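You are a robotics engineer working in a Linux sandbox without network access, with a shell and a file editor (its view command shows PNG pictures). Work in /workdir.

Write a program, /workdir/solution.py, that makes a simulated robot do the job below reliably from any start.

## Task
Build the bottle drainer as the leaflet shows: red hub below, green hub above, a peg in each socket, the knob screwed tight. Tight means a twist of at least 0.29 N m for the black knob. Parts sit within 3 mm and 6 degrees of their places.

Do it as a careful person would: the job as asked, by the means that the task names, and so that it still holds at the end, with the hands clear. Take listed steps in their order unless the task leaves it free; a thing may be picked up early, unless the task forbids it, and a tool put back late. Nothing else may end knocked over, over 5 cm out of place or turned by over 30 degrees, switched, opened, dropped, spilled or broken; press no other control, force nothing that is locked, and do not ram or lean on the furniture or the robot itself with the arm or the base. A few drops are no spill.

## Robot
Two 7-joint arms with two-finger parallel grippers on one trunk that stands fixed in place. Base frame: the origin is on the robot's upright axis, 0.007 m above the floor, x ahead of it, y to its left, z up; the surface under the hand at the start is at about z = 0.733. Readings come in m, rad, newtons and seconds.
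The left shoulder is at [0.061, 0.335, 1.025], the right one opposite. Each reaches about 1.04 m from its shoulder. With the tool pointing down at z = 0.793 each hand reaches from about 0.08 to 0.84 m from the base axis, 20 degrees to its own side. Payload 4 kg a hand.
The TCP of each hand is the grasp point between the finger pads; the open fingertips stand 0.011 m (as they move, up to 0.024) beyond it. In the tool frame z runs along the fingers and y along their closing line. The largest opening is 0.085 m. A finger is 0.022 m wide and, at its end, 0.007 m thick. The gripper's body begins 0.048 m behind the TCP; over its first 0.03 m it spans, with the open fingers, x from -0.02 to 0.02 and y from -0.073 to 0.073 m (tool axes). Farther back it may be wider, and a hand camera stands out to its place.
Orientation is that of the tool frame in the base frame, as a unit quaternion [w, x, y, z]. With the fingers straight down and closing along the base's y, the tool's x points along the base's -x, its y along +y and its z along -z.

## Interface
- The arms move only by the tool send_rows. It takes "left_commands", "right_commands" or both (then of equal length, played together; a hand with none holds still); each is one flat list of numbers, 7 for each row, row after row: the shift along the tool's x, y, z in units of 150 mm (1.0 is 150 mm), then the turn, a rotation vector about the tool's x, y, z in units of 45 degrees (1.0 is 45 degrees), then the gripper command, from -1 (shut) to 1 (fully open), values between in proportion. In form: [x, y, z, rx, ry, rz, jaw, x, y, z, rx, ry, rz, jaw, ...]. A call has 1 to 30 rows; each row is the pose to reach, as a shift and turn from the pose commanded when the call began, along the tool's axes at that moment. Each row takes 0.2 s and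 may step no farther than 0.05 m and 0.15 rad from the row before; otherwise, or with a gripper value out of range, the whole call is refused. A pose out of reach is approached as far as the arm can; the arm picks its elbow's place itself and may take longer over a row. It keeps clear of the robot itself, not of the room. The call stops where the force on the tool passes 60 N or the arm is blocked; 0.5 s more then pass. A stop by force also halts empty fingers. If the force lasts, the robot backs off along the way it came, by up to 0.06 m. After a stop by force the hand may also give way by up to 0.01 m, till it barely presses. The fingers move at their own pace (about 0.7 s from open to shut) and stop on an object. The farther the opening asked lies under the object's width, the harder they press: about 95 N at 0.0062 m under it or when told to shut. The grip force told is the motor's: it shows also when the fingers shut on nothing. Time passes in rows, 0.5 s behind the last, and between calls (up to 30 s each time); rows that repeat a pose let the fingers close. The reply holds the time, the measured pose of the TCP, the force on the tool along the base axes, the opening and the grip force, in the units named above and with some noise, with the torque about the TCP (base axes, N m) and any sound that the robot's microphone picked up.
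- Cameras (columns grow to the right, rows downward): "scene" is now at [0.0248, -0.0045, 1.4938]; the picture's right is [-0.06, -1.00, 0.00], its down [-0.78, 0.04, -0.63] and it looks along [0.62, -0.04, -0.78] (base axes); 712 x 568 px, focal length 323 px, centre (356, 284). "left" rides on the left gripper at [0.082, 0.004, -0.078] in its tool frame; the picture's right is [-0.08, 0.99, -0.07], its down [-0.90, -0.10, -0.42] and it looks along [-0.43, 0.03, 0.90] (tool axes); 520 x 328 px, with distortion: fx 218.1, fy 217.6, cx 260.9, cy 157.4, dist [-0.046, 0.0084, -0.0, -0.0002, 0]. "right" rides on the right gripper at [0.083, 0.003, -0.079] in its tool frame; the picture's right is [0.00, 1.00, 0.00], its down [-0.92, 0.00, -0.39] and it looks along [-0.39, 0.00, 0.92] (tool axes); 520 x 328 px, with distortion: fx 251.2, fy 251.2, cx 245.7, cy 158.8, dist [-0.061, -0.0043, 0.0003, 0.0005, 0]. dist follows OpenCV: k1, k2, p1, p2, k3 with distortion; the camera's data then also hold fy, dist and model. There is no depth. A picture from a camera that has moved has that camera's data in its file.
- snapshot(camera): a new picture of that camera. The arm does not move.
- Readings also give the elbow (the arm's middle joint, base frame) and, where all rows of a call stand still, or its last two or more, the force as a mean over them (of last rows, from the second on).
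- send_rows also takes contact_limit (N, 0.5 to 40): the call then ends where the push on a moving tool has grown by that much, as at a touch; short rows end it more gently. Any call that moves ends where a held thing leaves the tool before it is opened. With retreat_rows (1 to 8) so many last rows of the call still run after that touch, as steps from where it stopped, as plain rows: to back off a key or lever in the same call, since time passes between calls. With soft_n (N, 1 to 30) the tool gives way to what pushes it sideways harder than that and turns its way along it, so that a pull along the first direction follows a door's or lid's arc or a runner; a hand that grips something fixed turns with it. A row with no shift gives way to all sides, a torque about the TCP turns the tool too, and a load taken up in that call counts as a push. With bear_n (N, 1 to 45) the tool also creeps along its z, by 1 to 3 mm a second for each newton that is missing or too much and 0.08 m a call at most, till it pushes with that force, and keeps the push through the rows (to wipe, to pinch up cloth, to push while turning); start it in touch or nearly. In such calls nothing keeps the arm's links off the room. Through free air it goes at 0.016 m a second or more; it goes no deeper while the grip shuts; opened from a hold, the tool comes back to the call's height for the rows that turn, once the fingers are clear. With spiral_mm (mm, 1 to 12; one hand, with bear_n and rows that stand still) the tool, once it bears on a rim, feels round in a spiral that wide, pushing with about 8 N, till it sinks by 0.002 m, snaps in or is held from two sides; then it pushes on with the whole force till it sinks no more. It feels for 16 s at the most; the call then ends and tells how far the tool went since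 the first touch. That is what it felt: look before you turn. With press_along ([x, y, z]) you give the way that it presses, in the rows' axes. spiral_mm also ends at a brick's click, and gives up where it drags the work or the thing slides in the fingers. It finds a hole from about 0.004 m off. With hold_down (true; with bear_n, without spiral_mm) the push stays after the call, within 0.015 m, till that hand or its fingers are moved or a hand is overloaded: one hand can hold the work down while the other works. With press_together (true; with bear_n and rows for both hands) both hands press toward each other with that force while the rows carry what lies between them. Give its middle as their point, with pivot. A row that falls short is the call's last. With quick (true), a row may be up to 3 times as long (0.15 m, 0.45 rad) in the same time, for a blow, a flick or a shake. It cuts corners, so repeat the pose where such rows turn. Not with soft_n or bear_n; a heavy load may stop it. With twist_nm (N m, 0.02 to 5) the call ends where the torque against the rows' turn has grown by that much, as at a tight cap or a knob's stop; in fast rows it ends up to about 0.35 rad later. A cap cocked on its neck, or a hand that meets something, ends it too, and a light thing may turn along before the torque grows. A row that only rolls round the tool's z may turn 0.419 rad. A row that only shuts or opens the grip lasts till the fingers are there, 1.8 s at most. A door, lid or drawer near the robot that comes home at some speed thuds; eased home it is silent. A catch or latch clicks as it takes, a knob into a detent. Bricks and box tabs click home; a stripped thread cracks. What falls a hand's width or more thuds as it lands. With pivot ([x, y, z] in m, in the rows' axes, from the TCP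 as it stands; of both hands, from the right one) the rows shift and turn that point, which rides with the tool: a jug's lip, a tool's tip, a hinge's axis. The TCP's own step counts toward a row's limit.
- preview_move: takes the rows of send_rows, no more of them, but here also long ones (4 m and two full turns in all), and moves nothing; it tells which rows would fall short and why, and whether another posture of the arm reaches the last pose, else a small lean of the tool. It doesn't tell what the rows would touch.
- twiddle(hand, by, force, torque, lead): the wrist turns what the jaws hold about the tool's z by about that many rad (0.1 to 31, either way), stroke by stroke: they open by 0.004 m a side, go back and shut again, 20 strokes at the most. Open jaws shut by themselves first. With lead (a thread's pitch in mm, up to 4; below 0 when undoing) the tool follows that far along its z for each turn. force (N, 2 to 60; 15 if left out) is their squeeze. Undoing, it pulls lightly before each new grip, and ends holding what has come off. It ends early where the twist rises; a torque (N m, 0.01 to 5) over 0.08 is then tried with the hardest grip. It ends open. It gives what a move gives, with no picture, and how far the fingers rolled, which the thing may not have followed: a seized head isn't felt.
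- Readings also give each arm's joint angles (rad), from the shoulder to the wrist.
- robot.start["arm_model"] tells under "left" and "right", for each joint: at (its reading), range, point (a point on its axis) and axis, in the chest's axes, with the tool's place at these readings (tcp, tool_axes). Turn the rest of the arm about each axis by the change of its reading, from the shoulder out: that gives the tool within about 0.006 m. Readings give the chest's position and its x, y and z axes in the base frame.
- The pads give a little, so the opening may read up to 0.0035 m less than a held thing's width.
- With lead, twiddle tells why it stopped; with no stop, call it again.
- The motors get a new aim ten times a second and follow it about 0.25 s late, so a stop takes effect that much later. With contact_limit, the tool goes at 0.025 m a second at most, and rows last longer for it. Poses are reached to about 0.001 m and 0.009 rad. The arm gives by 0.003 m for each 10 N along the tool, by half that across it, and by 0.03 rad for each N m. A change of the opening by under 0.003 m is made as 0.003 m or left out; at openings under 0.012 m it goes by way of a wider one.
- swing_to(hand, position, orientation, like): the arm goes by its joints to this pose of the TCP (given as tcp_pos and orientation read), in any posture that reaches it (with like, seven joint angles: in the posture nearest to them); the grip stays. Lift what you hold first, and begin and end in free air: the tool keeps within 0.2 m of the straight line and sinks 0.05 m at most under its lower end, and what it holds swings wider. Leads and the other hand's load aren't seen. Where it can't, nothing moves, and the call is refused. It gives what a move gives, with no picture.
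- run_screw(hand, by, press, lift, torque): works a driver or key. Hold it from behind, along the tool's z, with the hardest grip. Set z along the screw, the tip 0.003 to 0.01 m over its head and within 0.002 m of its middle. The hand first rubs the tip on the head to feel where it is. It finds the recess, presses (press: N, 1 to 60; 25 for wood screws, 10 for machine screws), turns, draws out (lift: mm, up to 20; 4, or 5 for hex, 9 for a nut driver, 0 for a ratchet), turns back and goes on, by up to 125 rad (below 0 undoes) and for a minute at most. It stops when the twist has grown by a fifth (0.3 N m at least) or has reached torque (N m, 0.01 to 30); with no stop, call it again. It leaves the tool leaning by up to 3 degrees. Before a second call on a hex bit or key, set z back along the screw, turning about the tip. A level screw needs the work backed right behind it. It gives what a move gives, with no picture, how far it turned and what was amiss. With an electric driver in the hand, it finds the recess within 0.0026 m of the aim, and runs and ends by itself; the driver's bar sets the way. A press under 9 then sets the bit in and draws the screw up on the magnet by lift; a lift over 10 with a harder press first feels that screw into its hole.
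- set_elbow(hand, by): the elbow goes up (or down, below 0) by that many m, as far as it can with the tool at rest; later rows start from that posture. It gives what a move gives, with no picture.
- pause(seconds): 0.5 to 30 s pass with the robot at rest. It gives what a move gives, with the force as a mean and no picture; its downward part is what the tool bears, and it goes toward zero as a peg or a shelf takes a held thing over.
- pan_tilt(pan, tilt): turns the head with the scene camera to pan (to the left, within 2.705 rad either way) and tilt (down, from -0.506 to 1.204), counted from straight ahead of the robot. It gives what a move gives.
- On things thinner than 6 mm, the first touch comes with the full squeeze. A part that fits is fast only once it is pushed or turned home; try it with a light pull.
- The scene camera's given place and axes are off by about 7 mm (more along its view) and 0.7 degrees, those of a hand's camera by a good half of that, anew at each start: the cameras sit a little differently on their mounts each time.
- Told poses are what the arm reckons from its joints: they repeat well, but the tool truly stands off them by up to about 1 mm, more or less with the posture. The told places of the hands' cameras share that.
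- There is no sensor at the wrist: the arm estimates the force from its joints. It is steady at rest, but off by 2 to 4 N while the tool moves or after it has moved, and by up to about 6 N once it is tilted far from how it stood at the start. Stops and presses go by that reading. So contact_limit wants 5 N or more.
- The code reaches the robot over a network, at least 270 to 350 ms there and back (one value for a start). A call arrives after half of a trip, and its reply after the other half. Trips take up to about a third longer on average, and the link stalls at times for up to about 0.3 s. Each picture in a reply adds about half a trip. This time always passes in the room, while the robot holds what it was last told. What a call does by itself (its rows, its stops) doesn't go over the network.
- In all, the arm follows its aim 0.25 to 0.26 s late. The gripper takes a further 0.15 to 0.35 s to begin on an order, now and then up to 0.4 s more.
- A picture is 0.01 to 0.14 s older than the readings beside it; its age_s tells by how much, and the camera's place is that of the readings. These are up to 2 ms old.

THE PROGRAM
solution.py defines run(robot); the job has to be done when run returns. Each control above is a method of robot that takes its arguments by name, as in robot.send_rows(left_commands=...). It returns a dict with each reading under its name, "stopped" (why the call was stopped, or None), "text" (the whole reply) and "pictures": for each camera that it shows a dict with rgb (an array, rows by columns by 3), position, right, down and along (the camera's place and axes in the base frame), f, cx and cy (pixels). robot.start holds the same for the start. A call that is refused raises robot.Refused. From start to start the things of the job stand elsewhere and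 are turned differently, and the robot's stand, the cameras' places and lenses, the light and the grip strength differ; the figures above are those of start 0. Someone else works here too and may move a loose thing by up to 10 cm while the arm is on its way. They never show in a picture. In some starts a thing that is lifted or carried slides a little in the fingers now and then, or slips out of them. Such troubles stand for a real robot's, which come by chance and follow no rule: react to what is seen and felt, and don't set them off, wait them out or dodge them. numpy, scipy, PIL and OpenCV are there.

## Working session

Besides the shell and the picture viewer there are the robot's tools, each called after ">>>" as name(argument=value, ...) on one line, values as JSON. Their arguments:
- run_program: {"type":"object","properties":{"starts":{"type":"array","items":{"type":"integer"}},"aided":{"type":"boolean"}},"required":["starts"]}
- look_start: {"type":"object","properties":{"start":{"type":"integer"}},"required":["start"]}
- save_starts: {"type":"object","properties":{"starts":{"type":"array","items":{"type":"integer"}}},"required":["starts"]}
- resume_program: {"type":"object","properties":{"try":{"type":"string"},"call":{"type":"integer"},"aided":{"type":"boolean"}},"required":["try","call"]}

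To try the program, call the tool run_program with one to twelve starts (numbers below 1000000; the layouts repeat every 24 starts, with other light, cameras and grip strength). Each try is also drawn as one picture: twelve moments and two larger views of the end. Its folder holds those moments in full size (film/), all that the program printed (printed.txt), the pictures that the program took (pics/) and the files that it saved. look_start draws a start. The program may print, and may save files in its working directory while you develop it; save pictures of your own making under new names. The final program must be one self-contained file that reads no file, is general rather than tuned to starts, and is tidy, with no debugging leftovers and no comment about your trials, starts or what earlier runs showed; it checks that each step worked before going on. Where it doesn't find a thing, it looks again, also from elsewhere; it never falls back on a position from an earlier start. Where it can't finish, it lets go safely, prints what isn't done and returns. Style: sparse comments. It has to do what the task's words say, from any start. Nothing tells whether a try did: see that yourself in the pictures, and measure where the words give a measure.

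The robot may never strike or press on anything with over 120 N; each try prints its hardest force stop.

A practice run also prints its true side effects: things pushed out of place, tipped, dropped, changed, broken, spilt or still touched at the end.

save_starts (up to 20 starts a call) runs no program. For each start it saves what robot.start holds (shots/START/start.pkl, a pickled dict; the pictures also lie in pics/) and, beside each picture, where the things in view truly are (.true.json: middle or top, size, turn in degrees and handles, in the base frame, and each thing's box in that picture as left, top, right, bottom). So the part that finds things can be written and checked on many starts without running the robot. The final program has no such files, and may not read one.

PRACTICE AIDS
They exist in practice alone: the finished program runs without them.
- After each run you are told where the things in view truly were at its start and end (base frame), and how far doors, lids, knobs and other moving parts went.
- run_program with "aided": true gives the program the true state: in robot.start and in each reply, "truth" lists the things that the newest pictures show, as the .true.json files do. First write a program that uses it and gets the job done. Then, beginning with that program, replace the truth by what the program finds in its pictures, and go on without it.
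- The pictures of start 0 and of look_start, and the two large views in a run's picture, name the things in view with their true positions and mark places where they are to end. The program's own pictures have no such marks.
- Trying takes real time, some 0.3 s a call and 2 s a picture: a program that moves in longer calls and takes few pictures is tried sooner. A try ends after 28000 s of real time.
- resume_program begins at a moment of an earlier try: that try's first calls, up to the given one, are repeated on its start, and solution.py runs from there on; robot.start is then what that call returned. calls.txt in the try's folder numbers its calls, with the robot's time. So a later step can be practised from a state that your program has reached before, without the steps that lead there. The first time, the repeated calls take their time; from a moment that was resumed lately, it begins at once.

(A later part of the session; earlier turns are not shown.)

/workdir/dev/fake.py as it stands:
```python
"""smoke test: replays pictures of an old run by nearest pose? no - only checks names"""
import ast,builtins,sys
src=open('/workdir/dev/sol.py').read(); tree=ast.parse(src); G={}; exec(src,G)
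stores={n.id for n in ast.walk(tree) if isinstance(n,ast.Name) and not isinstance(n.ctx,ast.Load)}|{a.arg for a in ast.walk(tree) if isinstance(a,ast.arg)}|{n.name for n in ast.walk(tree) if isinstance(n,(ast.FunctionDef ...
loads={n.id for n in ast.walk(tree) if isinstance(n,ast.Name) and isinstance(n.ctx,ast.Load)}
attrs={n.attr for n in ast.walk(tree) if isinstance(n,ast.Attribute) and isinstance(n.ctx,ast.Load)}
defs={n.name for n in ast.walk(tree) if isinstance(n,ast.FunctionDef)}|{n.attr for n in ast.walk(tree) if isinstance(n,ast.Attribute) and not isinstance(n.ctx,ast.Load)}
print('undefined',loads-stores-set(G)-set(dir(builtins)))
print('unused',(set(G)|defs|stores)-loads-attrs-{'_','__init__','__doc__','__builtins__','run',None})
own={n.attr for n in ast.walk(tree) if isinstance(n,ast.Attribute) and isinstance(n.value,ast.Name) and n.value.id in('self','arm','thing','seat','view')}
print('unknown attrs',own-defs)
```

```bash
cd /workdir && cat src/80_job.py
```

```text
# ---------------------------------------------------------------- the job

REST_DEPTH, REGRIP, TIGHT = 0.03, 0.06, 0.48
ASIDES = 0.001 * np.array([(0, 0), (0, 0), (3, 0), (-3, 0), (0, 2.5), (0, -2.5), (6, 0), (-6, 0)])


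class Job(Bench):
    def __init__(self, robot):
        super().__init__(robot)
        self.screwed = False

    def source(self, thing, pose, grips):
        return Station(pose, thing.seat, grips, self.room(thing), self.shoulders, thing.shape.period)

    def goal(self, thing, seat, grips):
        room = self.room(thing) if thing.root is self.base or thing.seat is None else self.room()
        return Station(seat.holding(thing), seat, grips, room, self.shoulders, seat.period)

    def table_rests(self, thing):
        """Free places on the table, between where things have stood, at which to put a part down."""
        places = np.array([(a + b) / 2 for a, b in combinations_with_replacement(self.places, 2)])
        gaps = self.room(thing).gaps(places, np.eye(3), np.array([[0, 0, 0.03, 0.055]]))[1:].min(0)
        order = np.argsort(norm(places[:, :2] - [0.5, 0], axis=1) - 3 * gaps)
        free = [places[i] for i in order if gaps[i] > 0.005][:3]
        rests = [Seat(TABLE, thing.shape, p, np.eye(3), REST_DEPTH) for p in free]
        if thing.shape is KNOB:
            on_flat = about(UP, rad(np.arange(0, 360, 45))) @ about(Y, np.pi / 2) @ about(UP, KNOB.period / 2)
            rise = KNOB_RADIUS * np.cos(KNOB.period / 2) * thing.scale * UP
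            rests += [Seat(TABLE, KNOB, p + rise - 0.02 * R[:, 2], R, REST_DEPTH, KNOB.period)
                      for p, R in product(free, on_flat)]
        return rests

    def rests(self, thing):
        holes = [seat for seat in self.vacant(thing.shape) if seat.host.shape is BLOCK]
        return holes if thing.shape is PEG else self.table_rests(thing)

    def pick(self, things, seats):
        """Takes one of the parts in a grip that suits a seat, the hardest to serve first.

        If no grip does, it takes it in one that suits a rest from which another grip will.
        Gives the arm and the seat or rest, or None.
        """
        part, grips = things[0], grips_for(things[0])
        sources = {self.source(thing, thing, grips): thing for thing in things}
        if part.shape is PEG and part.seat is None:
            sources[self.source(part, part.flipped(), grips)] = part
        rolls = {arm: sum(arm.wrist) for arm in self.arms}
        goals, rests = [self.goal(part, seat, grips) for seat in seats], None
        for layer in range(3):
            choices = [transfers(sources, [goal], grips, rolls) for goal in goals]
            hardest = max(choices, key=lambda options: options[0][0] if options else 0, default=[])
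            options = hardest[:12] * (layer == 0 and len(things) > 1) + sorted(sum(choices, []), key=first)[:25]
            for _, arm, grip, source, taken, goal, left in options:
                if self.approach(arm, sources[source], source, source.poses(grip, taken), goal.poses(grip, left)):
                    sources[source].take_pose(source.thing)
                    self.grasp(arm, sources[source], source.poses(grip, taken)[1], source.travel)
                    return arm, goal.seat
            rests = rests or [self.goal(part, seat, grips) for seat in self.rests(part)]
            goals = [rest for rest in rests if rest not in goals and transfers([rest], goals, grips, rolls)]
        return None

    def approach(self, arm, thing, source, taking, leaving):
        """Goes to stand off from the part, provided that the whole way on to its seat is open."""
        (before, at, lifted), (_, home, above) = taking, leaving
        self.park(self.other(arm))
        arm.set_jaws(OPENINGS[thing.shape])
        posture = Posture(arm.shoulder, *lifted)
        spheres = np.vstack([arm.spheres, thing_spheres(source.thing.seen_from(*at))])
        carry = Route(self.room(thing), spheres, arm.shoulder, (posture.swing, posture.spin), lifted, above, self.rng)
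        return carry.clear and self.travel(arm, before, [at, lifted, *thin([*zip(*carry.poses(0.04, 0.14))], 12), home])

    def grasp(self, arm, thing, grip, lift):
        expected, in_hand = thing.middle, thing.seen_from(*grip)
        views = [self.link.look(arm.hand)]
        self.verify(thing, views)
        if norm(thing.middle - expected) > 0.006:
            raise Snag(f"the {thing.name} has shifted")
        R = thing.R @ in_hand.R.T
        p = thing.p - R @ in_hand.p
        arm.straight(p - (STAND_OFF - 0.01) * R[:, 2], R, exact=True)
        arm.straight(p, R, 0.01, exact=True, contact_limit=8)
        if norm(arm.pose[0] - p) > 0.004 or not self.track(thing, views + [self.link.look(arm.hand)]):
            arm.back_off()
            raise self.miss(thing.root)
        arm.set_jaws(0.0)
        self.things.remove(thing)
        thing.take_pose(squeezed(thing.seen_from(*arm.pose)))
        arm.held, thing.seat = thing, None
        arm.straight(arm.aim[0] + lift, step=0.012)
        if self.hold_in_doubt(arm, self.link.look(arm.hand)):
            self.settle_doubt(arm, unit(lift))

    def hold_in_doubt(self, arm, view):
        """Refits the part in the fingers; true if it has slid by more than the hand's own camera can vouch for."""
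        if arm.held.shape is KNOB:
            return False
        solids, (p, R), is_peg = self.solids(arm.held), view.tool, arm.held.shape is PEG
        fit = slid = refine(arm.held.placed(p, R), [view], solids, GRIPPED, R, p)
        if is_peg or agreement(fit, [view], solids)[0] < 0.65:
            slid = better(fit, fit_in_grip(fit, view.tool, [view], solids, not is_peg), [view], solids, 0.05)
        arm.held.take_pose((fit if is_peg else slid).seen_from(p, R))
        return agreement(slid, [view], solids)[0] < 0.45 or norm(slid.p - fit.p) > (0.002 if is_peg else 0.01)

    def settle_doubt(self, arm, way_out):
        """A peg is held out for the other hand's camera to measure; another part has to be taken anew."""
        arm.straight(arm.aim[0] + 0.03 * way_out, step=0.012)
        viewer, side = self.other(arm), np.sign(arm.shoulder[1]) * Y
        held_out = 0.47 * X + 0.14 * side + (self.table + 0.42) * UP, attitude(0 * UP, np.pi)
        if arm.held.shape is not PEG or not self.travel(arm, held_out):
            raise Snag(f"the {arm.held.name} has slid in the fingers")
        views, solids = [self.link.look(arm.hand)], self.solids(arm.held)
        for _ in range(3):
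            views.append(self.look_at(arm.load.middle, 0.24, views[1:], [arm.held], viewer, side))
            score, fit = surest([arm.load, fit_in_grip(arm.load, arm.pose, views, solids, True)], views[1:], solids)
            arm.held.take_pose(fit.seen_from(*arm.pose))
            if score > 0.6:
                break
        self.park(viewer)

    def bring(self, arm, seats):
        """Brings the held part over the first of the seats that its grip allows, and gives that seat."""
        self.park(self.other(arm))
        for seat in seats:
            station = self.goal(arm.held, seat, Grips.holding(arm.held))
            cost = station.cost[arm][0] + 0.08 * np.abs(station.spin[arm][0] - sum(arm.wrist))
            for spin in np.argsort(cost):
                _, home, above = station.poses(0, spin)
                if cost[spin] < BLOCKED and self.travel(arm, above, [home]):
                    return seat
        raise Snag(f"the {arm.held.name} can't be brought to its place in this grip")

    def line_up(self, arm, seat, height, aside=(0, 0)):
        """The tool pose that has the held part in line with the seat, that high over its end.

        aside puts it a little off: along the pads (or, with a keyed part, round its axis) and across them.
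        """
        goal, load, (along, across) = seat.holding(arm.held), arm.load, aside
        turn = rot(turn_onto(load.axis, goal.axis))
        if seat.period:
            twist = wrap(rotvec(goal.R @ (turn @ load.R).T) @ goal.axis, seat.period)
            turn, along = about(goal.axis, twist + along / SOCKET_RING) @ turn, 0
        R = turn @ arm.pose[1]
        offset = height * seat.way_out + along * np.cross(R[:, 1], seat.way_out) + across * R[:, 1]
        return goal.p + offset - R @ arm.held.p, R

    def insert(self, arm, seat):
        for trial, aside in enumerate(ASIDES):
            view = self.link.look(arm.hand)
            if self.hold_in_doubt(arm, view) or trial == 1 and arm.held.shape is PEG:
                self.settle_doubt(arm, seat.way_out)
                self.bring(arm, [seat])
                view = self.link.look(arm.hand)
            self.verify(seat.host, [view])
            for clearance in (HOVER - 0.005, 0.008):
                pose = self.line_up(arm, seat, seat.depth + clearance, aside)
                arm.straight(*pose, 0.01, exact=True, contact_limit=12)
            if self.push_home(arm, seat, aside):
                return
            clear = max(seat.depth, seat.height(arm.load)) + HOVER
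            arm.straight(*self.line_up(arm, seat, clear, aside), 0.015, exact=True)
        raise Snag(f"the {arm.held.name} doesn't go in")

    def start_thread(self, arm, seat):
        """Touches the stud's end with the knob's rim, then feels for where the knob sinks below that."""
        self.verify(self.base, [self.link.look(arm.hand)])
        p, R = self.line_up(arm, seat, seat.depth, (0, 0.008))
        arm.straight(p + (HOVER - 0.005) * UP, R, 0.01, exact=True)
        if not arm.straight(p - 0.007 * UP, R, 0.01, exact=True, contact_limit=8):
            arm.held.p += (seat.depth - seat.height(arm.load)) * arm.held.axis
            arm.straight(arm.aim[0] + 0.008 * UP)
            arm.straight(*self.line_up(arm, seat, seat.depth + 0.006), exact=True)
            if not self.push_home(arm, seat):
                arm.straight(arm.aim[0], bear_n=8, spiral_mm=5, press_along=(-UP @ arm.aim[1]).tolist())
                arm.aim = arm.pose
            if -0.004 < seat.height(arm.load) < seat.depth / 2:
                return self.shift(self.base, self.base.at([*arm.load.p[:2], self.base.p[2]]))
        arm.straight(arm.aim[0] + (HOVER + 0.01) * UP)
        raise Snag("the knob doesn't go onto the stud")

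    def push_home(self, arm, seat, aside=(0, 0)):
        """Lowers the part along the seat till it bears on something; tells whether that is the seat's end."""
        height = seat.height(arm.load)
        for _ in range(8):
            before, aim = height, min(height, 0) - 0.005
            touched = not arm.straight(*self.line_up(arm, seat, aim, aside), 0.01, exact=True, contact_limit=8)
            height = seat.height(arm.load)
            if height < -0.012:
                break
            if height > before - 0.001 or height < 0.0015 and (touched or height > aim + 0.002):
                return height < min(seat.depth / 2, 0.008)
        return False

    def release(self, arm, seat):
        thing = arm.held
        thing.take_pose(arm.load if seat is self.base.seats[2] else seat.resting(arm.load))
        arm.held, thing.seat = None, None if seat.host is TABLE else seat
        self.things.append(thing)
        arm.set_jaws(OPENINGS[thing.shape])
        arm.back_off()

    def confirm(self, thing, views):
        """Makes sure that a part sits home in its seat, looking from other places if need be."""
        self.track(thing, views)
        for _ in range(3):
            solids = self.solids(thing)
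            thing.take_pose(in_seat(thing, thing.seat, views, solids))
            score, seen = agreement(thing, views, solids)
            if score > LIKELY and seen > 0.5 and self.rating(thing.seat.host, views)[1] > 0.4 and self.is_home(thing):
                thing.fitted = True
                return
            views = views + [self.look_at(thing.middle, 0.24, views, [thing, thing.seat.host])]
        raise self.miss(thing)

    def place(self, arm, seats):
        thing, seat = arm.held, self.bring(arm, seats)
        if seat.host is TABLE:
            self.push_home(arm, seat)
            self.release(arm, seat)
        elif thing.shape is KNOB:
            self.start_thread(arm, seat)
            self.screw(arm, seat)
        else:
            self.insert(arm, seat)
            self.release(arm, seat)
            if thing.root is self.base:
                self.confirm(thing, [self.link.look(arm.hand)])

    def free_turn(self, arm, pose, centre, way):
        """How far the hand can go round the knob, clockwise (1) or back (-1)."""
        angles = rad(np.arange(0, 235, 5))
        P, R = circling(pose, centre, way * angles)
        posture = Posture(arm.shoulder, P, R)
        posture.unwind(*arm.wrist)
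        strain, gaps = posture.strain(), self.room().gaps(P, R, hand_spheres(REGRIP))
        free = np.all(strain < np.maximum(strain[:, :1] + 0.01, 0.9), 0)
        free &= np.all(gaps > np.minimum(gaps[:, :1] - 0.001, 0.004), 0)
        return angles[np.cumprod(free).sum() - 1]

    def twist(self, arm, centre, step, press):
        """One stroke, bearing down so that the base stays put. Gives the turn made and whether the twist ended it."""
        before = arm.pose[1]
        angle = min(self.free_turn(arm, arm.aim, centre, 1), 27 * step)
        angles = np.append([0, 0], np.linspace(0, angle, int(np.ceil(angle / step - 0.01)) + 1))
        down = unit(-UP @ before * [0.5, 0.5, 1])  # the arm gives half as much across the tool as along it
        if arm.follow(*circling(arm.aim, centre, angles), bear_n=press, twist_nm=TIGHT, press_along=down.tolist()):
            return angle, False
        made = (0.3 - rotvec(arm.pose[1] @ before.T)[2]) % (2 * np.pi) - 0.3
        return made, "torque" in str(self.link.readings["stopped"])

    def regrip(self, arm, seat, height):
        """Lets go of the knob, turns back by a whole number of its flats and takes it again."""
        p, R = self.line_up(arm, seat, height)
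        centre, raised = seat.holding(arm.held).p, (p + 0.008 * UP, R)
        arm.set_jaws(REGRIP)
        arm.straight(*raised)
        arm.aim = arm.pose
        back = (self.free_turn(arm, (p, R), centre, -1) + 0.01) // KNOB.period * KNOB.period
        arm.follow(*circling(raised, centre, np.linspace(0, -back, int(back / 0.14) + 2)))
        for _ in range(2):
            arm.straight(*circling((p, R), centre, -back), exact=True)
        arm.set_jaws(0.0)

    def screw(self, arm, seat):
        """Screws the knob down till it withstands the twist in a fresh grip, and lets go of it."""
        knob, turned, press = arm.held, 0.0, 32
        travel = (STUD_TOP - KNOB_ENTRY - POST_TOP) * knob.scale
        try:
            for _ in range(60):
                made, stiff = self.twist(arm, seat.holding(knob).p, *((0.06, press) if turned > 25 else (0.14, 12)))
                turned += made
                if seat.height(arm.load) < -travel - 0.005:
                    press = max(0.75 * press, 12)
                elif stiff and made < 0.3 and turned > 20:
                    knob.fitted = True
                if knob.fitted or turned > 65:
                    break
                self.regrip(arm, seat, -min(THREAD_PITCH * turned / (2 * np.pi), travel))
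        finally:
            if not arm.has_dropped:
                self.release(arm, seat)
                self.screwed = True

    def study_post(self):
        view = self.look_at(self.base.point(0.16 * UP), 0.17, through=[self.base])
        solids = self.solids(self.base)
        self.base.take_pose(better(self.base, post_yaw(self.base, [view], solids), [view], solids, 0.1))
        self.verify(self.base, [view])
        self.base.take_pose(refine(self.base, [view], self.solids(self.base), [0, 0, 0, 0, 0, 0.05]))

    def inspect(self):
        """Looks over all the pegs once more."""
        views = []
        for _ in range(3):
            views.append(self.look_at(self.base.middle, 0.32, views, self.family(self.base)))
        self.verify(self.base, views)
        for peg in [thing for thing in self.things if thing.shape is PEG]:
            self.confirm(peg, views)

    def open_seats(self):
        """The seats that the leaflet's next step has to fill."""
        fitted = {thing.seat: thing for thing in self.things if thing.fitted}
        for seat in self.base.seats:
            if seat not in fitted:
                return [] if seat.takes is KNOB and self.screwed else [seat]
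            if sockets := [socket for socket in fitted[seat].seats if socket not in fitted]:
                return sockets
        return []

    def install(self, seats):
        loose = [thing for thing in self.things if thing.shape is seats[0].takes and not thing.fitted]
        stock = [thing for thing in loose if thing.root.shape is BLOCK]
        self.glance()
        if seats[0].takes in BORES:
            self.study_post()
        for things in [[stray] for stray in loose if stray not in stock] + [stock] * bool(stock):
            if picked := self.pick(things, seats):
                return self.place(picked[0], picked[1:])
        raise Snag(f"no way found to bring the {loose[0].name} to its place")

    def note_drops(self):
        for arm in self.arms:
            if arm.has_dropped:
                thing = arm.held
                thing.take_pose(thing.at([*arm.load.middle[:2], self.table], np.eye(3)))
                arm.held = None
                self.things.append(thing)
                self.miss(thing)

    def advance(self):
        """Does what is needed next; true once nothing is left to do."""
        self.note_drops()
        holder = next((arm for arm in self.arms if arm.held), None)
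        if self.base is None:
            self.survey()
        elif self.lost:
            self.locate(self.lost[0])
        elif holder:
            self.place(holder, self.rests(holder.held) + self.open_seats())
        elif seats := self.open_seats():
            self.install(seats)
        else:
            self.inspect()
            return True
        return False

    def build(self):
        snags = []
        for _ in range(70):
            try:
                if self.advance():
                    return
                snags = []
            except Snag as snag:
                snags.append(str(snag))
                if snags.count(str(snag)) == 4:
                    return print(f"Giving up: {snag}.")

    def finish(self):
        """Puts down what is still held, takes the hands away and tells what isn't done."""
        for arm in self.arms:
            with suppress(Snag):
                if arm.held and not arm.has_dropped:
                    self.place(arm, self.table_rests(arm.held))
        self.note_drops()
        with suppress(Snag):
            self.park_both()
        undone = ["red hub", "green hub", "knob"] + ["peg"] * 12
        for thing in self.things:
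            if thing.fitted:
                undone.remove(thing.name)
        print(f"Not in place: {', '.join(undone)}." if undone else "The drainer is built and the knob is tight.")


def circling(pose, centre, angles):
    """The pose turned clockwise about the vertical through centre by each of the angles."""
    turns = about(UP, -angles)
    return centre + turns @ (pose[0] - centre), turns @ pose[1]


def squeezed(held):
    """Where the closing pads put a part, in the tool frame."""
    pinch = held.p - (held.p @ held.axis) * held.axis
    held.nudge(-pinch[1] * Y, turn_onto(held.axis, unit(held.axis * [1, 0, 1])), pinch)
    return held


def run(robot):
    job = Job(robot)
    try:
        job.build()
    finally:
        job.finish()
```

```bash
cd /workdir && cat src/40_search.py src/60_arms.py
```

```text
# ---------------------------------------------------------------- finding things

CELL = 0.004
GRID = np.stack(np.meshgrid(np.arange(0.16, 1.12, CELL), np.arange(-0.8, 0.8, CELL), [0.0], indexing="ij"), -1)[:, :, 0]
SURE, LIKELY = 0.7, 0.55
# how freely a fit may shift and turn a thing
STANDING = np.array([0.01, 0.01, 0.0007, 0, 0, 0.2])
SETTLED = np.array([0.0015, 0.0015, 0.0003, 0, 0, 0.02])
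SEATED = np.array([0.0005, 0.0005, 0.002, 0.02, 0.02, 0.05])
GRIPPED = np.array([0.001, 0.0003, 0.001, 0.006, 0.01, 0.006])
FREE = np.array([0.005, 0.005, 0.005, 0.2, 0.2, 0.2])
# colour, height at which it shows, radius of the patch, radius of its surroundings
LOOKS = {"base": ("red", 0.02, 0.09, 0.135), "red hub": ("red", 0.04, 0.035, 0.075),
         "green hub": ("green", 0.04, 0.035, 0.075), "knob": ("black", 0.02, 0.02, 0.04),
         "peg": ("white", 0.006, 0.006, 0.03)}


def tint(view, colour):
    """How red, green, white or black each pixel is."""
    r, g, b = np.moveaxis(np.log(view.smooth + 10), 2, 0)
    if colour == "red":
        return r - g
    if colour == "green":
        return g - r
    if colour == "white":
        return np.minimum(np.minimum(r, g), b)
    return 0.5 * b - 1.5 * np.maximum(r, g)


def peaks(score, radius, count):
    """Grid places and values of the highest local maxima."""
    size = 2 * int(radius / CELL) + 1
    cells = np.argwhere((score >= cv2.dilate(score, np.ones((size, size)))) & (score > 0))
    cells = sorted(map(tuple, cells), key=lambda cell: -score[cell])[:count]
    return [(GRID[cell], float(score[cell])) for cell in cells]


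def shifted(plan, offset):
    move = np.array([[1, 0, -offset[1] / CELL], [0, 1, -offset[0] / CELL]])
    return cv2.warpAffine(plan, move, plan.shape[1::-1], borderMode=cv2.BORDER_REPLICATE)


def in_sight(view, z, solids):
    coarse = GRID[::2, ::2] + z * UP
    mask = view.sees(coarse.reshape(-1, 3), solids).reshape(coarse.shape[:2]).astype(np.uint8)
    return cv2.resize(mask, GRID.shape[1::-1], interpolation=cv2.INTER_NEAREST) > 0


def spots(view, colour, z, inner, outer, solids, count):
    """Places at height z where a patch of that colour stands out from its surroundings."""
    plan = sample(tint(view, colour), view.project(GRID + z * UP))
    fine = cv2.GaussianBlur(plan, (0, 0), 1.2)
    around = np.sort([shifted(fine, offset) for offset in polygon(0, outer, 12)], 0)
    score = cv2.GaussianBlur(plan, (0, 0), inner / CELL / 2) - around[8]
    return [(p + z * UP, value) for p, value in peaks(score * in_sight(view, z, solids), outer / 2, count)]


def settle(guess, views, solids, radius, yaw_range=None, sigma=STANDING):
    """Searches round a guess, sliding it over the table and turning it, then fits it closely."""
    pixel = min(norm(guess.middle - v.eye) / v.focal[0] for v in views)
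    arm = max(norm((guess.point(guess.shape.points) - guess.middle)[:, :2], axis=1).max(), 0.01)
    step = max(2 * pixel, radius / 10)
    if yaw_range is None:
        yaw_range = (guess.shape.period or 0) / 2
    turns = np.outer(spread(yaw_range, 1.5 * step / arm), UP)
    found = best_pose(guess, views, solids, disc(radius, step), turns, guess.middle, step / pixel)
    if step > 3 * pixel:
        return settle(found, views, solids, 2 * step, min(yaw_range, 2 * step / arm), sigma)
    return refine(found, views, solids, sigma, pivot=found.middle)


def post_yaw(base, views, solids):
    """Turns the base to where its six-sided post fits best."""
    guesses = [base.at(base.p, about(UP, a)) for a in rad(np.arange(0, 60, 3))]
    return best_shift(guesses, views, solids, disc(0.001, 0.0005), 1.0)[1]


def block_guesses(view, z, solids, count):
    """Places and turns at which six thin white uprights stand in two rows."""
    width = 2 * int(2 * PEG_RADIUS * view.focal[0] / (view.eye[2] - z - PEG_LENGTH)) + 1
    ridge = np.minimum(cv2.morphologyEx(tint(view, "white"), cv2.MORPH_TOPHAT, np.ones((width, width))), 0.7)
    layers = np.sort([sample(ridge, view.project(GRID + (z + h) * UP)) for h in np.linspace(0.045, 0.125, 8)], 0)
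    below = sample(ridge, view.project(GRID + (z + 0.015) * UP))
    upright = cv2.GaussianBlur(layers[:6].mean(0) - 0.2 * below, (0, 0), 0.7) * in_sight(view, z + 0.08, solids)
    upright -= cv2.GaussianBlur(upright, (0, 0), 5)
    turns = about(UP, rad(np.arange(0, 180, 5)))
    scores = np.array([sum(shifted(upright, 0.97 * R @ hole) for hole in BLOCK_HOLES) for R in turns])
    found = []
    for p, _ in peaks(scores.max(0), 0.03, count):
        i, j = np.round((p - GRID[0, 0])[:2] / CELL).astype(int)
        found.append((p + z * UP, turns[scores[:, i, j].argmax()]))
    return found


def overlaps(thing, solids):
    centres = np.array([solid.centre for solid in thing.solids])
    return any(solid.distance(centres).min() < 0.002 for solid in solids)


def sightings(model, view, table, solids):
    """Where the model may stand on the table in one picture, with scores, the best first."""
    model = model.aligned(UP).at([*model.p[:2], table])
    if model.name == "block":
        near = best_shift([model], [view], solids, disc(0.11, CELL), 2.0)[1]
        places = [(p, R @ about(UP, turn)) for p, R in block_guesses(view, table, solids, 8) for turn in (0, np.pi)]
        guesses = [(settle(model.at(*place), [view], solids, 0.012, 0.1), 0.5) for place in [(near.p, near.R), *places]]
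    else:
        colour, height, inner, outer = LOOKS[model.name]
        guesses = [(settle(model.at(p - height * UP), [view], solids, 0.02), value)
                   for p, value in spots(view, colour, table + height, inner, outer, solids, 8)]
    scored = [(agreement(thing, [view], solids)[0] + min(value, 0.3) - 0.3, thing) for thing, value in guesses
              if not overlaps(thing, solids)]
    return sorted(scored, key=first, reverse=True)


def search(model, views, table, solids):
    """The sighting that all the pictures together confirm best, with its score."""
    best = 0.0, None
    for view in views:
        guesses = [settle(thing, views, solids, 0.008, 0.15)
                   for score, thing in sightings(model, view, table, solids)[:4] if score > 0.45]
        best = max(best, surest(guesses, views, solids), key=first)
        if best[0] > SURE:
            break
    return best


def in_seat(thing, seat, views, solids):
    """The part fitted into the seat, as deep as the pictures show it to be."""
    home = refine(seat.resting(thing), views, solids, SEATED, seat.holding(thing).R)
    raised = best_shift([home], views, solids, np.outer(np.arange(0, seat.depth, 0.001), home.axis), 1.0)[1]
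    return better(home, refine(raised, views, solids, SEATED, home.R), views, solids, 0.08)


def stray_patches(view, colour, size, table, known):
    """A soft mask of the patches of a colour, up to that size, which no known solid accounts for."""
    pixels_per_metre = view.focal[0] / (view.eye[2] - table)
    kernel = np.ones((2 * int(0.6 * size * pixels_per_metre) + 1,) * 2)
    uv = np.argwhere(cv2.morphologyEx(tint(view, colour), cv2.MORPH_TOPHAT, kernel) > 0.45)[:, ::-1]
    mask = np.zeros(view.size[::-1], np.float32)
    if len(uv):
        uv = uv[view.inside(uv) & ~hidden(view.eye + 1.5 * view.rays(uv), view.eye, view.robot + known, -0.002)]
        mask[uv[:, 1], uv[:, 0]] = 1
    return cv2.GaussianBlur(mask, (0, 0), 0.002 * pixels_per_metre)


def tumbled(model, views, table, known, rng, count=600):
    """Poses in any attitude in which the model fills stray patches of its colour in several pictures at once."""
    colour, _, _, size = LOOKS[model.name]
    masks = [stray_patches(view, colour, size, table, known) for view in views]

    def cover(points):
        return sum(sample(mask, view.project(points)) for mask, view in zip(masks, views)) * (points[..., 2] > table)

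    pixels = np.argwhere(masks[0] > 0.5)[:, ::-1]
    if len(pixels) == 0:
        return []
    seeds = np.vstack([views[0].on_plane(rng.choice(pixels, 2000), table + z) for z in np.arange(0.006, 0.2, CELL)])
    odds = cover(seeds).astype(float) ** 4 / (seeds[:, 2] - table + 0.02) + 1e-9
    P, R = rng.choice(seeds, count, p=odds / odds.sum()), rot(rng.normal(size=(count, 3)) * 3)
    centred = model.seen_from(model.middle, model.R)
    body = np.vstack([line(rod.a, rod.b, 8)[0] + rng.permutation(circle(0, rod.radius - CELL, 8, rod.axis)[0])
                      for rod in centred.solids])
    merit = np.zeros(count)
    for stride in np.geomspace(1, 0.05, 50):
        shifts, turns = rng.normal(size=(2, count, 3)) * rng.random((2, count, 1)) * stride
        tried_P, tried_R = P + 0.03 * shifts, rot(1.5 * turns) @ R
        tried = cover(tried_P[:, None] + body @ tried_R.transpose(0, 2, 1)).mean(1)
        gain = tried > merit
        P[gain], R[gain], merit[gain] = tried_P[gain], tried_R[gain], tried[gain]
    guesses = []
    while len(guesses) < 20 and merit.max() > 0.8:
        i = merit.argmax()
        guesses.append(centred.placed(P[i], R[i]))
        merit[(norm(P - P[i], axis=1) < 0.01) & (angle_between(R[:, :, 2], R[i, :, 2]) < 0.3)] = 0
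    return guesses


def fit_freely(guess, views, solids):
    """Fits a rough pose closely, first searching along and about the part's axis."""
    for _ in range(2):
        turns = np.outer(spread((guess.shape.period or 0) / 2, 0.1), guess.axis)
        guess = best_pose(guess, views, solids, np.outer(spread(0.015, 0.001), guess.axis), turns, guess.middle, 2.0)
        guess = refine(guess, views, solids, FREE, pivot=guess.middle, reaches=(4, 2.5, 1.5))
    if guess.shape is not PEG:
        return guess
    guess = guess.flipped() if guess.axis[2] < 0 else guess
    return guess.at(guess.p, about(UP, np.arctan2(guess.axis[1], guess.axis[0]))).aligned(guess.axis)


def fit_in_grip(load, tool, views, solids, may_shift):
    """Fits a held part that may have turned between the pads, and shifted too."""
    p, R = tool
    pitches, rolls = (spread(0.5, 0.012), [0]) if load.shape is PEG else (spread(0.4, 0.08), spread(0.27, 0.09))
    turns = [pitch * R[:, 1] + roll * load.axis for pitch in pitches for roll in rolls]
    shifts = disc(0.045, 0.002, R[:, 0], R[:, 2]) if may_shift else STILL
    found = best_pose(load, views, solids, shifts, turns, p, 2.5 if may_shift else 1.0)
    return refine(found, views, solids, GRIPPED * (3 if may_shift else [0.7, 1, 0.7, 1, 3, 1]), R, p)


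def clutter(view, table, solids):
    """Cylinders over small things on the table that are not parts of the job."""
    plan = cv2.GaussianBlur(np.log(sample(view.smooth, view.project(GRID + (table + 0.02) * UP)) + 10), (0, 0), 1.5)
    unlike = np.sort([norm(plan - shifted(plan, offset), axis=2) for offset in polygon(0, 0.065, 12)], 0)[2]
    free = cv2.erode(in_sight(view, table + 0.02, solids).astype(np.uint8), np.ones((9, 9)))
    score = cv2.GaussianBlur(np.float32((unlike > 0.45) * free), (0, 0), 2.5) - 0.5
    return [Cylinder(p + table * UP, p + (table + 0.1) * UP, 0.045) for p, _ in peaks(score, 0.02, 20)]


def find_leaflet(base, views, solids):
    """The board behind the base: bright within its outline and darker outside it."""
    best = -1.0, None
    shifts = disc(0.27, 0.008) + [0.25, 0, 0]
    for yaw in rad(np.arange(-45, 46, 3)):
        guess = Thing("leaflet", LEAFLET, base.p, about(UP, yaw), 1.0)
        edge = guess.point(LEAFLET.points[::3])
        inward = 0.01 * np.cross(LEAFLET.tangents[::3], LEAFLET.solids[0].R[:, 0]) @ guess.R.T
        step = 0
        for view in views:
            white = tint(view, "white")
            inner, outer = (sample(white, view.project(edge + d + shifts[:, None])) for d in (inward, -inward))
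            step = step + np.clip(inner - outer, -0.3, 0.6).mean(1) + 0.3 * inner.mean(1)
        if step.max() > best[0]:
            best = step.max(), guess.at(base.p + shifts[step.argmax()])
    return refine(best[1], views, solids, STANDING, reaches=(5, 3, 2))


def seat_camera(view):
    """First correction of a hand camera's place, from where it sees its own open fingers."""
    layers = [disc(0.01, 0.0008, *view.R.T[:2]) + depth * view.R[:, 2] for depth in np.arange(-0.016, 0.017, 0.002)]
    covering, view.robot = view.robot, []
    fingers = best_shift([view.fingers], [view], [], np.vstack(layers), 2.0)[1]
    fingers = refine(fingers, [view], [], [0.01] * 3 + [0.01] * 3)
    found = agreement(fingers, [view], [])[0] > 0.55
    view.robot = covering
    if found:
        view.camera.fix[:3] += (view.fingers.p - fingers.p) @ view.R
        view.place()
    return found


# ---------------------------------------------------------------- moving the arms

class Snag(Exception):
    """A step didn't work out."""


def thin(poses, count):
    """At most count of the poses, the last among them."""
    return poses[::-1][::-(-len(poses) // count)][::-1]


class Link:
    """The robot with its newest readings and its cameras."""

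    def __init__(self, robot):
        self.robot, self.readings = robot, robot.start
        self.cameras = {name: Camera(robot.start, name) for name in ("scene", *HANDS)}

    def move(self, control, **arguments):
        try:
            self.readings = getattr(self.robot, control)(**arguments)
        except self.robot.Refused as refusal:
            raise Snag(f"the robot refused a move: {refusal}") from None
        return self.readings

    def look(self, name):
        return View(self.cameras[name], self.robot.snapshot(camera=name)["pictures"][name], self.readings)


class Arm:
    """aim is the pose last commanded, from which rows count; held is a thing in the tool frame."""

    def __init__(self, link, hand):
        self.link, self.hand, self.camera = link, hand, link.cameras[hand]
        self.shoulder = shoulder_of(link.readings, hand)
        self.aim, self.opening, self.held = self.pose, WIDE_OPEN, None

    def reading(self, name):
        return np.array(self.link.readings[f"{self.hand}_{name}"])

    @property
    def pose(self):
        return tool_pose(self.link.readings, self.hand)

    @property
    def home(self):
        """A pose off to the arm's own side, out of the scene camera's way."""
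        bearing = 1.1 * np.sign(self.shoulder[1])
        roll = bearing + np.pi - np.clip(sum(self.wrist), -1.8, 1.8)
        return self.shoulder + 0.49 * heading(bearing) + 0.06 * UP, attitude(np.zeros(3), roll)

    @property
    def load(self):
        return self.held.placed(*self.pose)

    @property
    def has_dropped(self):
        return self.held is not None and self.reading("width") < 0.006

    @property
    def wrist(self):
        """Swing and spin of the wrist, as they would be with the elbow in its usual place."""
        joints = self.reading("joint angles") * JOINT_SIGNS[self.hand]
        swing = wrap(Posture(self.shoulder, *self.pose).swing + np.pi * (joints[5] < 0))
        return swing, joints[4] + joints[6] - swing

    @property
    def spheres(self):
        spheres = hand_spheres(min(float(self.reading("width")), WIDE_OPEN))
        return spheres if self.held is None else np.vstack([spheres, thing_spheres(self.held)])

    def rows(self, P, R):
        p, frame = self.aim
        turns = rotvec(frame.T @ R)
        for last, turn in zip(turns, turns[1:]):
            if norm(turn - 2 * np.pi * unit(turn) - last) < norm(turn - last):
                turn -= 2 * np.pi * unit(turn)
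        jaw = np.full(len(P), np.clip(2 * self.opening / WIDE_OPEN - 1, -1, 1))
        rows = np.column_stack([(P - p) @ frame / 0.15, turns / rad(45), jaw])
        return {self.hand + "_commands": rows.ravel().tolist()}

    def can_follow(self, poses, onward=()):
        P, R = map(np.array, zip(*thin(poses, 30 - len(onward)), *onward))
        try:
            reply = self.link.robot.preview_move(**self.rows(P, R))
        except self.link.robot.Refused:
            return False
        return not any("fall short" in key for key in reply)

    def follow(self, P, R, **options):
        """Plays the poses; tells whether they ran to their end."""
        for part in np.array_split(np.arange(len(P)), -(-len(P) // 30)):
            reply = self.link.move("send_rows", **self.rows(P[part], R[part]), **options)
            if "left the tool" in str(reply["stopped"]):
                self.link.move("pause", seconds=1.0)
            (p, frame), last = self.pose, part[-1]
            lag, twist = p - P[last], rotvec(frame @ R[last].T)
            if self.has_dropped:
                self.aim = p, frame
                raise Snag(f"the {self.held.name} has slipped from the fingers")
            if reply["stopped"] or any("out of reach" in key for key in reply):
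                self.aim = p, frame
                return False
            share = 1.0 if "bear_n" in options or norm(lag) > 0.01 or norm(twist) > 0.04 else 0.25
            self.aim = P[last] + share * lag, rot(share * twist) @ R[last]
        return True

    def straight(self, p, R=None, step=0.03, exact=False, **options):
        """A straight move; an exact one makes up for how far the tool now stands off its aim."""
        (start, frame), (origin, measured) = self.aim, self.pose if exact else self.aim
        shift, turn = p - origin, np.zeros(3) if R is None else rotvec(R @ measured.T)
        shares = np.linspace(0, 1, int(max(norm(shift) / step, norm(turn) / 0.12)) + 2)[1:, None]
        return self.follow(start + shares * shift, rot(shares * turn) @ frame, **options)

    def back_off(self):
        self.straight(self.aim[0] - STAND_OFF * self.aim[1][:, 2], step=0.015)

    def set_jaws(self, opening):
        if opening != self.opening:
            self.opening = opening
            self.straight(self.aim[0])

    def swing(self, p, R):
        """Goes there by the joints, into the usual posture."""
        x, y, z, w = Rotation.from_matrix(R).as_quat().tolist()
        like = Posture(self.shoulder, p, R).joints(self.hand).tolist()
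        with suppress(Snag):
            self.link.move("swing_to", hand=self.hand, position=p.tolist(), orientation=[w, x, y, z], like=like)
            self.aim = self.pose
```

```bash
cd /workdir && cat src/50_planning.py; cat ev.sh dbg.sh build.sh
```

```text
# ---------------------------------------------------------------- reach and clearance

UPPER_ARM, FOREARM, HAND_LENGTH, ELBOW_OUT = 0.4207, 0.3143, 0.3095, rad(20)
JOINT_SIGNS = {"left": np.array([-1, 1, 1, 1, 1, 1, 1]), "right": np.array([1, 1, -1, 1, -1, 1, -1])}
WIDE_OPEN, STAND_OFF, HOVER = 0.085, 0.065, 0.022
OPENINGS = {PEG: 0.03, KNOB: 0.065, RED_HUB: 0.072, GREEN_HUB: 0.072}
BLOCKED = 100.0


def attitude(lean, roll):
    """The tool rolled about the vertical and then leant by a level rotation vector."""
    return rot(lean) @ about(UP, roll) @ DOWN


def to_node(p, R):
    """A pose as place, lean and roll, in which routes run straight."""
    lean = turn_onto(-UP, R[:, 2])
    level = rot(-lean) @ R
    return np.array([*p, *lean[:2], np.arctan2(-level[1, 0], -level[0, 0])])


def from_nodes(nodes):
    return nodes[:, :3], attitude(nodes[:, 3:6] * [1, 1, 0], nodes[:, 5])


def ramp(value, easy, limit):
    return np.maximum((value - easy) / (limit - easy), 0)


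def penalty(share):
    """Cost of using up that share of a margin."""
    return share ** 2 + BLOCKED * share * (share > 1)


class Posture:
    """The arm's likely posture for an array of tool poses, with the elbow up and a little outward."""

    def __init__(self, shoulder, P, R):
        self.shoulder, self.wrist = shoulder, P - HAND_LENGTH * R[..., 2]
        self.span, forward = norm(self.wrist - shoulder, axis=-1), unit(self.wrist - shoulder)
        left = unit(np.cross(UP, forward))
        out = np.cos(ELBOW_OUT) * np.cross(forward, left) + np.sin(ELBOW_OUT) * np.sign(shoulder[1]) * left
        along = ((self.span ** 2 + UPPER_ARM ** 2 - FOREARM ** 2) / (2 * self.span))[..., None]
        self.upper = along * forward + np.sqrt(np.maximum(UPPER_ARM ** 2 - along ** 2, 0)) * out
        self.fore, self.hinge = unit(self.wrist - shoulder - self.upper), np.cross(out, forward)
        W = np.stack([np.cross(self.hinge, self.fore), self.hinge, self.fore], -2) @ R * [-1, -1, 1]
        self.bend = np.arccos(np.clip(W[..., 2, 2], -1, 1))
        self.swing = np.arctan2(W[..., 1, 2], W[..., 0, 2])
        self.spin = wrap(np.arctan2(W[..., 1, 0] - W[..., 0, 1], W[..., 0, 0] + W[..., 1, 1]) - self.swing)

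    def unwind(self, swing, spin):
        """Makes the wrist joints continuous along the last axis, beginning near the given ones."""
        roll, own = np.unwrap(self.swing + self.spin), np.unwrap(self.swing, period=np.pi)
        roll += 2 * np.pi * np.round((swing + spin - roll[..., :1]) / (2 * np.pi))
        self.swing = own + np.pi * np.round((swing - own[..., :1]) / np.pi)
        self.spin = roll - self.swing

    def strain(self):
        """How much of the margin to each of the arm's limits is used up."""
        from_trunk = np.minimum(*(norm((self.wrist - point)[..., :2], axis=-1) for point in (0, self.shoulder)))
        return np.array([ramp(self.span, 0.66, 0.725), ramp(self.span, 0.34, 0.26), ramp(from_trunk, 0.28, 0.17),
                         ramp(self.bend, 1.7, 1.99), ramp(self.bend, 0.5, -0.1),
                         ramp(np.abs(self.swing), 1.0, 2.9), ramp(np.abs(self.spin), 2.2, 2.95)])

    def joints(self, hand):
        turn, tip = np.arctan2(self.upper[1], self.upper[0]), angle_between(UP, unit(self.upper))
        x, y, _ = self.hinge @ about(UP, turn) @ about(Y, tip)
        elbow = angle_between(unit(self.upper), self.fore)
        return JOINT_SIGNS[hand] * [turn, tip, np.arctan2(-x, y), elbow, self.swing, self.bend, self.spin]


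def hand_spheres(width):
    """The gripper, its camera and the wrist as rows of x, y, z and radius in the tool frame."""
    tip, y = fingertip(width), width / 2
    side = [(x, y + 0.0035, tip - back, 0.004) for x in (-0.007, 0.007) for back in (0.004, 0.014, 0.024, 0.034)]
    side += [(0, y + 0.0035, tip - 0.004, 0.004), (0, y + 0.009, tip - 0.018, 0.008), (0, y + 0.012, tip - 0.032, 0.01),
             (0, y + 0.016, tip - 0.048, 0.015), (0, y + 0.025, tip - 0.06, 0.016), (0, 0.043 + 0.3 * y, -0.064, 0.02),
             (0.013, 0.018, -0.055, 0.008), (-0.013, 0.018, -0.055, 0.008), (0.056, 0.03, -0.16, 0.024)]
    middle = [(0.013, 0, -0.055, 0.008), (-0.013, 0, -0.055, 0.008), (0, 0, -0.1, 0.04), (0.082, 0, -0.08, 0.014),
              (0.09, 0, -0.1, 0.03), (0.05, 0, -0.125, 0.025)]
    middle += [(0, 0, z, 0.05) for z in np.linspace(-0.145, -HAND_LENGTH, 5)]
    return np.vstack([side, np.array(side) * [1, -1, 1, 1], middle])


def thing_spheres(thing):
    """A carried part as spheres, with one more under its foot in case it slides."""
    rows = [(*thing.point(-0.008 * UP), PEG_RADIUS)]
    for rod in thing.bulk:
        inset = min(rod.radius / 2, rod.half) * rod.axis
        count = max(int(rod.half / rod.radius) + 1, 2)
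        rows += [(*p, 1.1 * rod.radius) for p in np.linspace(rod.a + inset, rod.b - inset, count)]
    return np.array(rows)


class Room:
    """What stands in the way: the table top, groups of known solids and clutter of uncertain size."""

    def __init__(self, table, groups, clutter):
        self.table, self.groups = table, groups + [[solid] for solid in clutter]
        self.caps = np.array([np.inf] * (1 + len(groups)) + [1.0] * len(clutter))[:, None]

    def gaps(self, P, R, spheres, far=0.06):
        """The least gap from the spheres to the table and to each group, at each pose."""
        centres = (P[..., None, :] + spheres[:, :3] @ np.swapaxes(R, -1, -2)).reshape(-1, 3)
        radii, squares = np.resize(spheres[:, 3], len(centres)), np.einsum("ij,ij->i", centres, centres)
        layers = [(centres[:, 2] - radii - self.table + GRAZE).reshape(-1, len(spheres)).min(1)]
        for solids in self.groups:
            middle = np.mean([s.centre for s in solids], 0)
            bound = max(norm(s.centre - middle) + s.bound for s in solids) + far
            near = np.flatnonzero(squares - centres @ (2 * middle) + middle @ middle < (radii + bound) ** 2)
            layer = np.full(len(layers[0]), far)
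            if len(near):
                points = centres[near]
                distances = np.min([solid.distance(points) for solid in solids], 0)
                np.minimum.at(layer, near // len(spheres), distances - radii[near])
            layers.append(layer)
        return np.reshape(layers, (-1,) + P.shape[:-1])

    def crowding(self, P, R, spheres, wanted=0.02, least=0.003):
        """Cost of the tightest place along the first axis of P."""
        return np.minimum(penalty(ramp(self.gaps(P, R, spheres).min(1), wanted, least)), self.caps).sum(0)


class Route:
    """A clear way between two poses over two via points, improved by random trial."""

    KNOTS = np.concatenate([np.arange(12) / 12, 1 + np.arange(24) / 24, 2 + np.arange(13) / 12])
    BLEND = np.array([np.maximum(1 - np.abs(k - np.arange(4)), 0) for k in KNOTS])

    def __init__(self, room, spheres, shoulder, wrist, start, goal, rng):
        self.room, self.spheres, self.shoulder, self.wrist = room, spheres, shoulder, wrist
        a, b = to_node(*start), to_node(*goal)
        b[5] = a[5] + wrap(b[5] - a[5])
        ends = [b + [0, 0, 0, 0, 0, 2 * np.pi * k] for k in (0, 1, -1)]
        rises = np.outer([0, 0.04, 0.08, 0.14, 0.2], [0, 0, 1, 0, 0, 0])
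        tries = np.array([[a, (a + t * (end - a) + rise) * lean, (end - t * (end - a) + rise) * lean, end]
                          for end in ends for rise in rises for t in (0.05, 0.3)
                          for lean in (1, [1, 1, 1, 0.3, 0.3, 1])])
        for rounds in range(14):
            costs = self.rate(tries)
            order = np.argsort(costs)
            self.cost, self.nodes = costs[order[0]], self.BLEND @ tries[order[0]]
            if self.clear and (rounds >= 3 or self.cost < 1):
                break
            tries = np.tile(tries[order[:6]], (8, 1, 1))
            size = rng.choice([0.15, 0.4, 1.0], (42, 1, 1)) * [0.08, 0.08, 0.08, 0.3, 0.3, 0.6]
            tries[6:, 1:3] += rng.normal(size=(42, 2, 6)) * size

    @property
    def clear(self):
        return self.cost < BLOCKED

    def rate(self, tries):
        nodes = self.BLEND @ tries
        P, R = from_nodes(nodes.reshape(-1, 6))
        P, R = P.reshape(len(tries), -1, 3), R.reshape(len(tries), -1, 3, 3)
        gone = np.cumsum(norm(np.diff(nodes, axis=1, prepend=nodes[:, :1]) * [1, 1, 1, 0.2, 0.2, 0.08], axis=2), 1)
        posture = Posture(self.shoulder, P, R)
        posture.unwind(*self.wrist)
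        strain = posture.strain()
        strain /= np.maximum(strain[..., :1] + 0.03, 1)
        gaps = self.room.gaps(P, R, self.spheres)
        least = np.minimum(gaps[..., :1] + 0.1 * gone, gaps[..., -1:] + 0.1 * (gone[:, -1:] - gone)) - 0.002
        least = np.minimum(least, 0.015)
        shares = np.vstack([strain, ramp(gaps, least + 0.025, least)])
        worst = shares.max(2)
        return gone[:, -1] + 2 * (shares ** 2).mean(2).sum(0) + BLOCKED * (worst * (worst > 1)).sum(0)

    def poses(self, step, turn):
        """The route cut into rows no longer than that."""
        P, R = from_nodes(self.nodes)
        turns = norm(rotvec(R[1:] @ R[:-1].transpose(0, 2, 1)), axis=1)
        time = np.cumsum([0, *np.maximum(norm(np.diff(P, axis=0), axis=1) / step, turns / turn) + 1e-9])
        ticks = np.linspace(0, time[-1], int(time[-1]) + 2)[1:]
        return from_nodes(np.column_stack([np.interp(ticks, time, column) for column in self.nodes.T]))


class Grips:
    """Tool poses in a thing's own frame, each with a cost."""

    def __init__(self, p, R, cost):
        self.p, self.R, self.cost = np.array(p), np.array(R), np.array(cost, float)

    @classmethod
    def on_axis(cls, rows):
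        """Rows of height, distance short of the axis, tilt and turn (degrees) and cost."""
        height, short, tilt, turn, cost = np.array(rows, float).T
        R = about(UP, rad(turn)) @ about(Y, -rad(tilt)) @ DOWN
        return cls(np.outer(height, UP) - short[:, None] * R[:, :, 2], R, cost)

    @classmethod
    def holding(cls, held):
        return cls([-held.p @ held.R], [held.R.T], [0])


def grips_for(thing):
    """The grips that suit a part; one that has fallen over may also be taken from the side."""
    top, fallen = thing.shape.height * thing.scale, thing.seat is None and thing.axis[2] < 0.95
    if thing.shape is PEG:
        rows = [(top - 0.02, 0, tilt, 0, ((tilt - 12) / 50) ** 2 + (not -35 < tilt < 55))
                for tilt in range(-70, 71, 10)]
        for tilt, side, inset in product(range(40, 101, 10), (1, -1), (0.015, 0.04, 0.06)) if fallen else []:
            beyond = (0.7 * PEG_RADIUS - PAD_HALF[0] * abs(np.cos(rad(tilt)))) / np.sin(rad(tilt))
            cost = 1 + ((tilt - 50) / 25) ** 2 + (side < 0) + 10 * inset
            rows.append((top - inset, fingertip(2 * PEG_RADIUS) - beyond, side * tilt, 0, cost))
    elif thing.shape is KNOB:
        rows = [(top - 0.008, 0.011, tilt, 22.5, (tilt / 25) ** 2) for tilt in range(-50, 51, 10)]
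        rows += [(top - 0.013, 0.019, tilt, 22.5, 1 + abs(tilt) / 60) for tilt in range(-180, 180, 15)
                 if fallen and abs(tilt) > 40]
    else:
        tilts = [-55, -48, -20, 0, 15, 30, 42, 48, 55] + [-85, -70, 65, 75, 85, 95] * bool(fallen)
        flat = np.degrees(BORES[thing.shape])
        rows = [(top - 0.018 - min(abs(tilt), 110 - abs(tilt)) / 25000, 0.006, tilt, flat + turn,
                 ((tilt - 20) / 70) ** 2 + 0.5 * (tilt < 0) + 0.6 * (turn > 0))
                for tilt in tilts for turn in (0, 15, 30, 45)]
    return Grips.on_axis(rows)


class Station:
    """All ways to grip a part where it is, or is to be, in the seat given or loose."""

    def __init__(self, thing, seat, grips, room, shoulders, period):
        self.thing, self.seat = thing, seat
        self.travel = (HOVER + seat.depth) * seat.way_out if seat else (HOVER + 0.015) * UP
        spins = thing.R @ about(UP, np.arange(0, 6.28, period or rad(15)))
        self.P = thing.p + np.einsum("kij,gj->gki", spins, grips.p)
        self.R = spins @ grips.R[:, None]
        back, out = -STAND_OFF * self.R[..., 2], self.travel
        stops = np.array([self.P + d for d in (back, 0, out, back / 2, back / 4, out / 3, 2 * out / 3)])
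        to_screw = thing.shape is KNOB and seat is not None and seat.host is not TABLE
        awkward = to_screw & (angle_between(self.R[..., 2], -UP) > rad(33))
        self.cost, self.spin = {}, {}
        for arm, shoulder in shoulders.items():
            posture = Posture(shoulder, stops[:3], self.R)
            torn = (np.ptp(posture.spin, axis=0) > 2) | (np.ptp(posture.swing, axis=0) > 2)
            self.cost[arm] = penalty(posture.strain().max(1)).sum(0) + BLOCKED * (torn | awkward)
            self.spin[arm] = posture.spin[1] + posture.swing[1]
        useful = np.min(list(self.cost.values()), 0) < BLOCKED
        if useful.any():
            crowding = 2 * room.crowding(stops[:, useful], self.R[useful], hand_spheres(OPENINGS[thing.shape]))
            for cost in self.cost.values():
                cost[useful] += crowding

    def poses(self, grip, spin):
        """Tool poses: stood off, gripping, and with the thing lifted clear."""
        p, R = self.P[grip, spin], self.R[grip, spin]
        return (p - STAND_OFF * R[:, 2], R), (p, R), (p + self.travel, R)


def viewpoints(arm, room, solids, point, distance, along, unlike):
    """Tool poses from which the hand's camera sees the point roughly along a direction, but unlike the given views."""
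    leans, rolls = disc(rad(45), rad(15)) + turn_onto(-UP, along), rad(np.arange(0, 360, 20))
    R = attitude(np.repeat(leans, len(rolls), 0), np.tile(rolls, len(leans)))
    sight = R @ arm.camera.axes @ unit([0, -0.15, 1])
    P = point - distance * sight - R @ arm.camera.eye
    posture = Posture(arm.shoulder, P, R)
    cost = 2 * penalty(posture.strain()).sum(0) + penalty(ramp(room.gaps(P, R, arm.spheres), 0.06, 0.035)).sum(0)
    cost += 0.3 * norm(P - arm.aim[0], axis=1) + 0.05 * np.abs(posture.swing + posture.spin - sum(arm.wrist))
    cost += ramp(angle_between(sight, along), rad(40), rad(65)) ** 2
    cost += 3 * hidden(point - distance * sight, point, solids)
    for view in unlike:
        cost += np.exp(-(angle_between(sight, unit(point - view.eye)) / 0.6) ** 2)
        cost += np.exp(-angle_between(R[:, :, 1], view.R[:, 0]) ** 2)
    return [(cost[i], arm, (P[i], R[i])) for i in np.argsort(cost)[:40:5] if cost[i] < BLOCKED]


def transfers(sources, goals, grips, rolls):
    """Cost, arm, grip, source, its spin, goal and its spin for all workable pairs, the cheapest first."""
    found = []
    for (arm, roll), source, goal in product(rolls.items(), sources, goals):
        fetch = source.cost[arm] + 0.05 * np.abs(source.spin[arm] - roll) + grips.cost[:, None]
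        turning = 0.08 * np.abs(source.spin[arm][:, :, None] - goal.spin[arm][:, None])
        for grip, cost in enumerate(fetch[:, :, None] + goal.cost[arm][:, None] + turning):
            taken, left = np.unravel_index(cost.argmin(), cost.shape)
            if cost.min() < BLOCKED:
                found.append((cost.min(), arm, grip, source, taken, goal, left))
    return sorted(found, key=first)


#!/bin/bash
# ev.sh run [from] [to] : events with call numbers
awk -v a=${2:-0} -v b=${3:-99999} '/^  #/{n=substr($1,2)+0; next} n>=a&&n<=b{print n, $0}' /workdir/runs/$1/debug.txt | grep -v "${V:-^$}" | grep "${G:-.}" | tr -s ' ' | cut -c1-${W:-170}
#!/bin/bash
# dbg.sh run [from] [to]
awk -v a=${2:-0} -v b=${3:-99999} '/^  #/{n=substr($1,2)+0} n>=a&&n<=b' /workdir/runs/$1/debug.txt | grep -v "snapshot\|every row is in" | sed -e "s/send_rows //; s/_commands//; s/'//g; s/ T \[[^]]*\]//; s/ t [0-9.]* / /; s/the force on the tool changed by as much as was asked.*/TOUCH/; s/, /,/g; s/ q \[[^]]*\]//" | cut -c1-${W:-230}
#!/bin/bash
cd /workdir
cat src/*.py > dev/sol.py
if [ "$1" = dbg ]; then cat dev/sol.py dev/debug.py > solution.py; [ -n "$2" ] && echo "DROP = $2" >> solution.py; elif [ "$1" = final ]; then cp dev/sol.py solution.py; fi
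python dev/fake.py | grep -v "set()\|{'BLEND'}"; true
```

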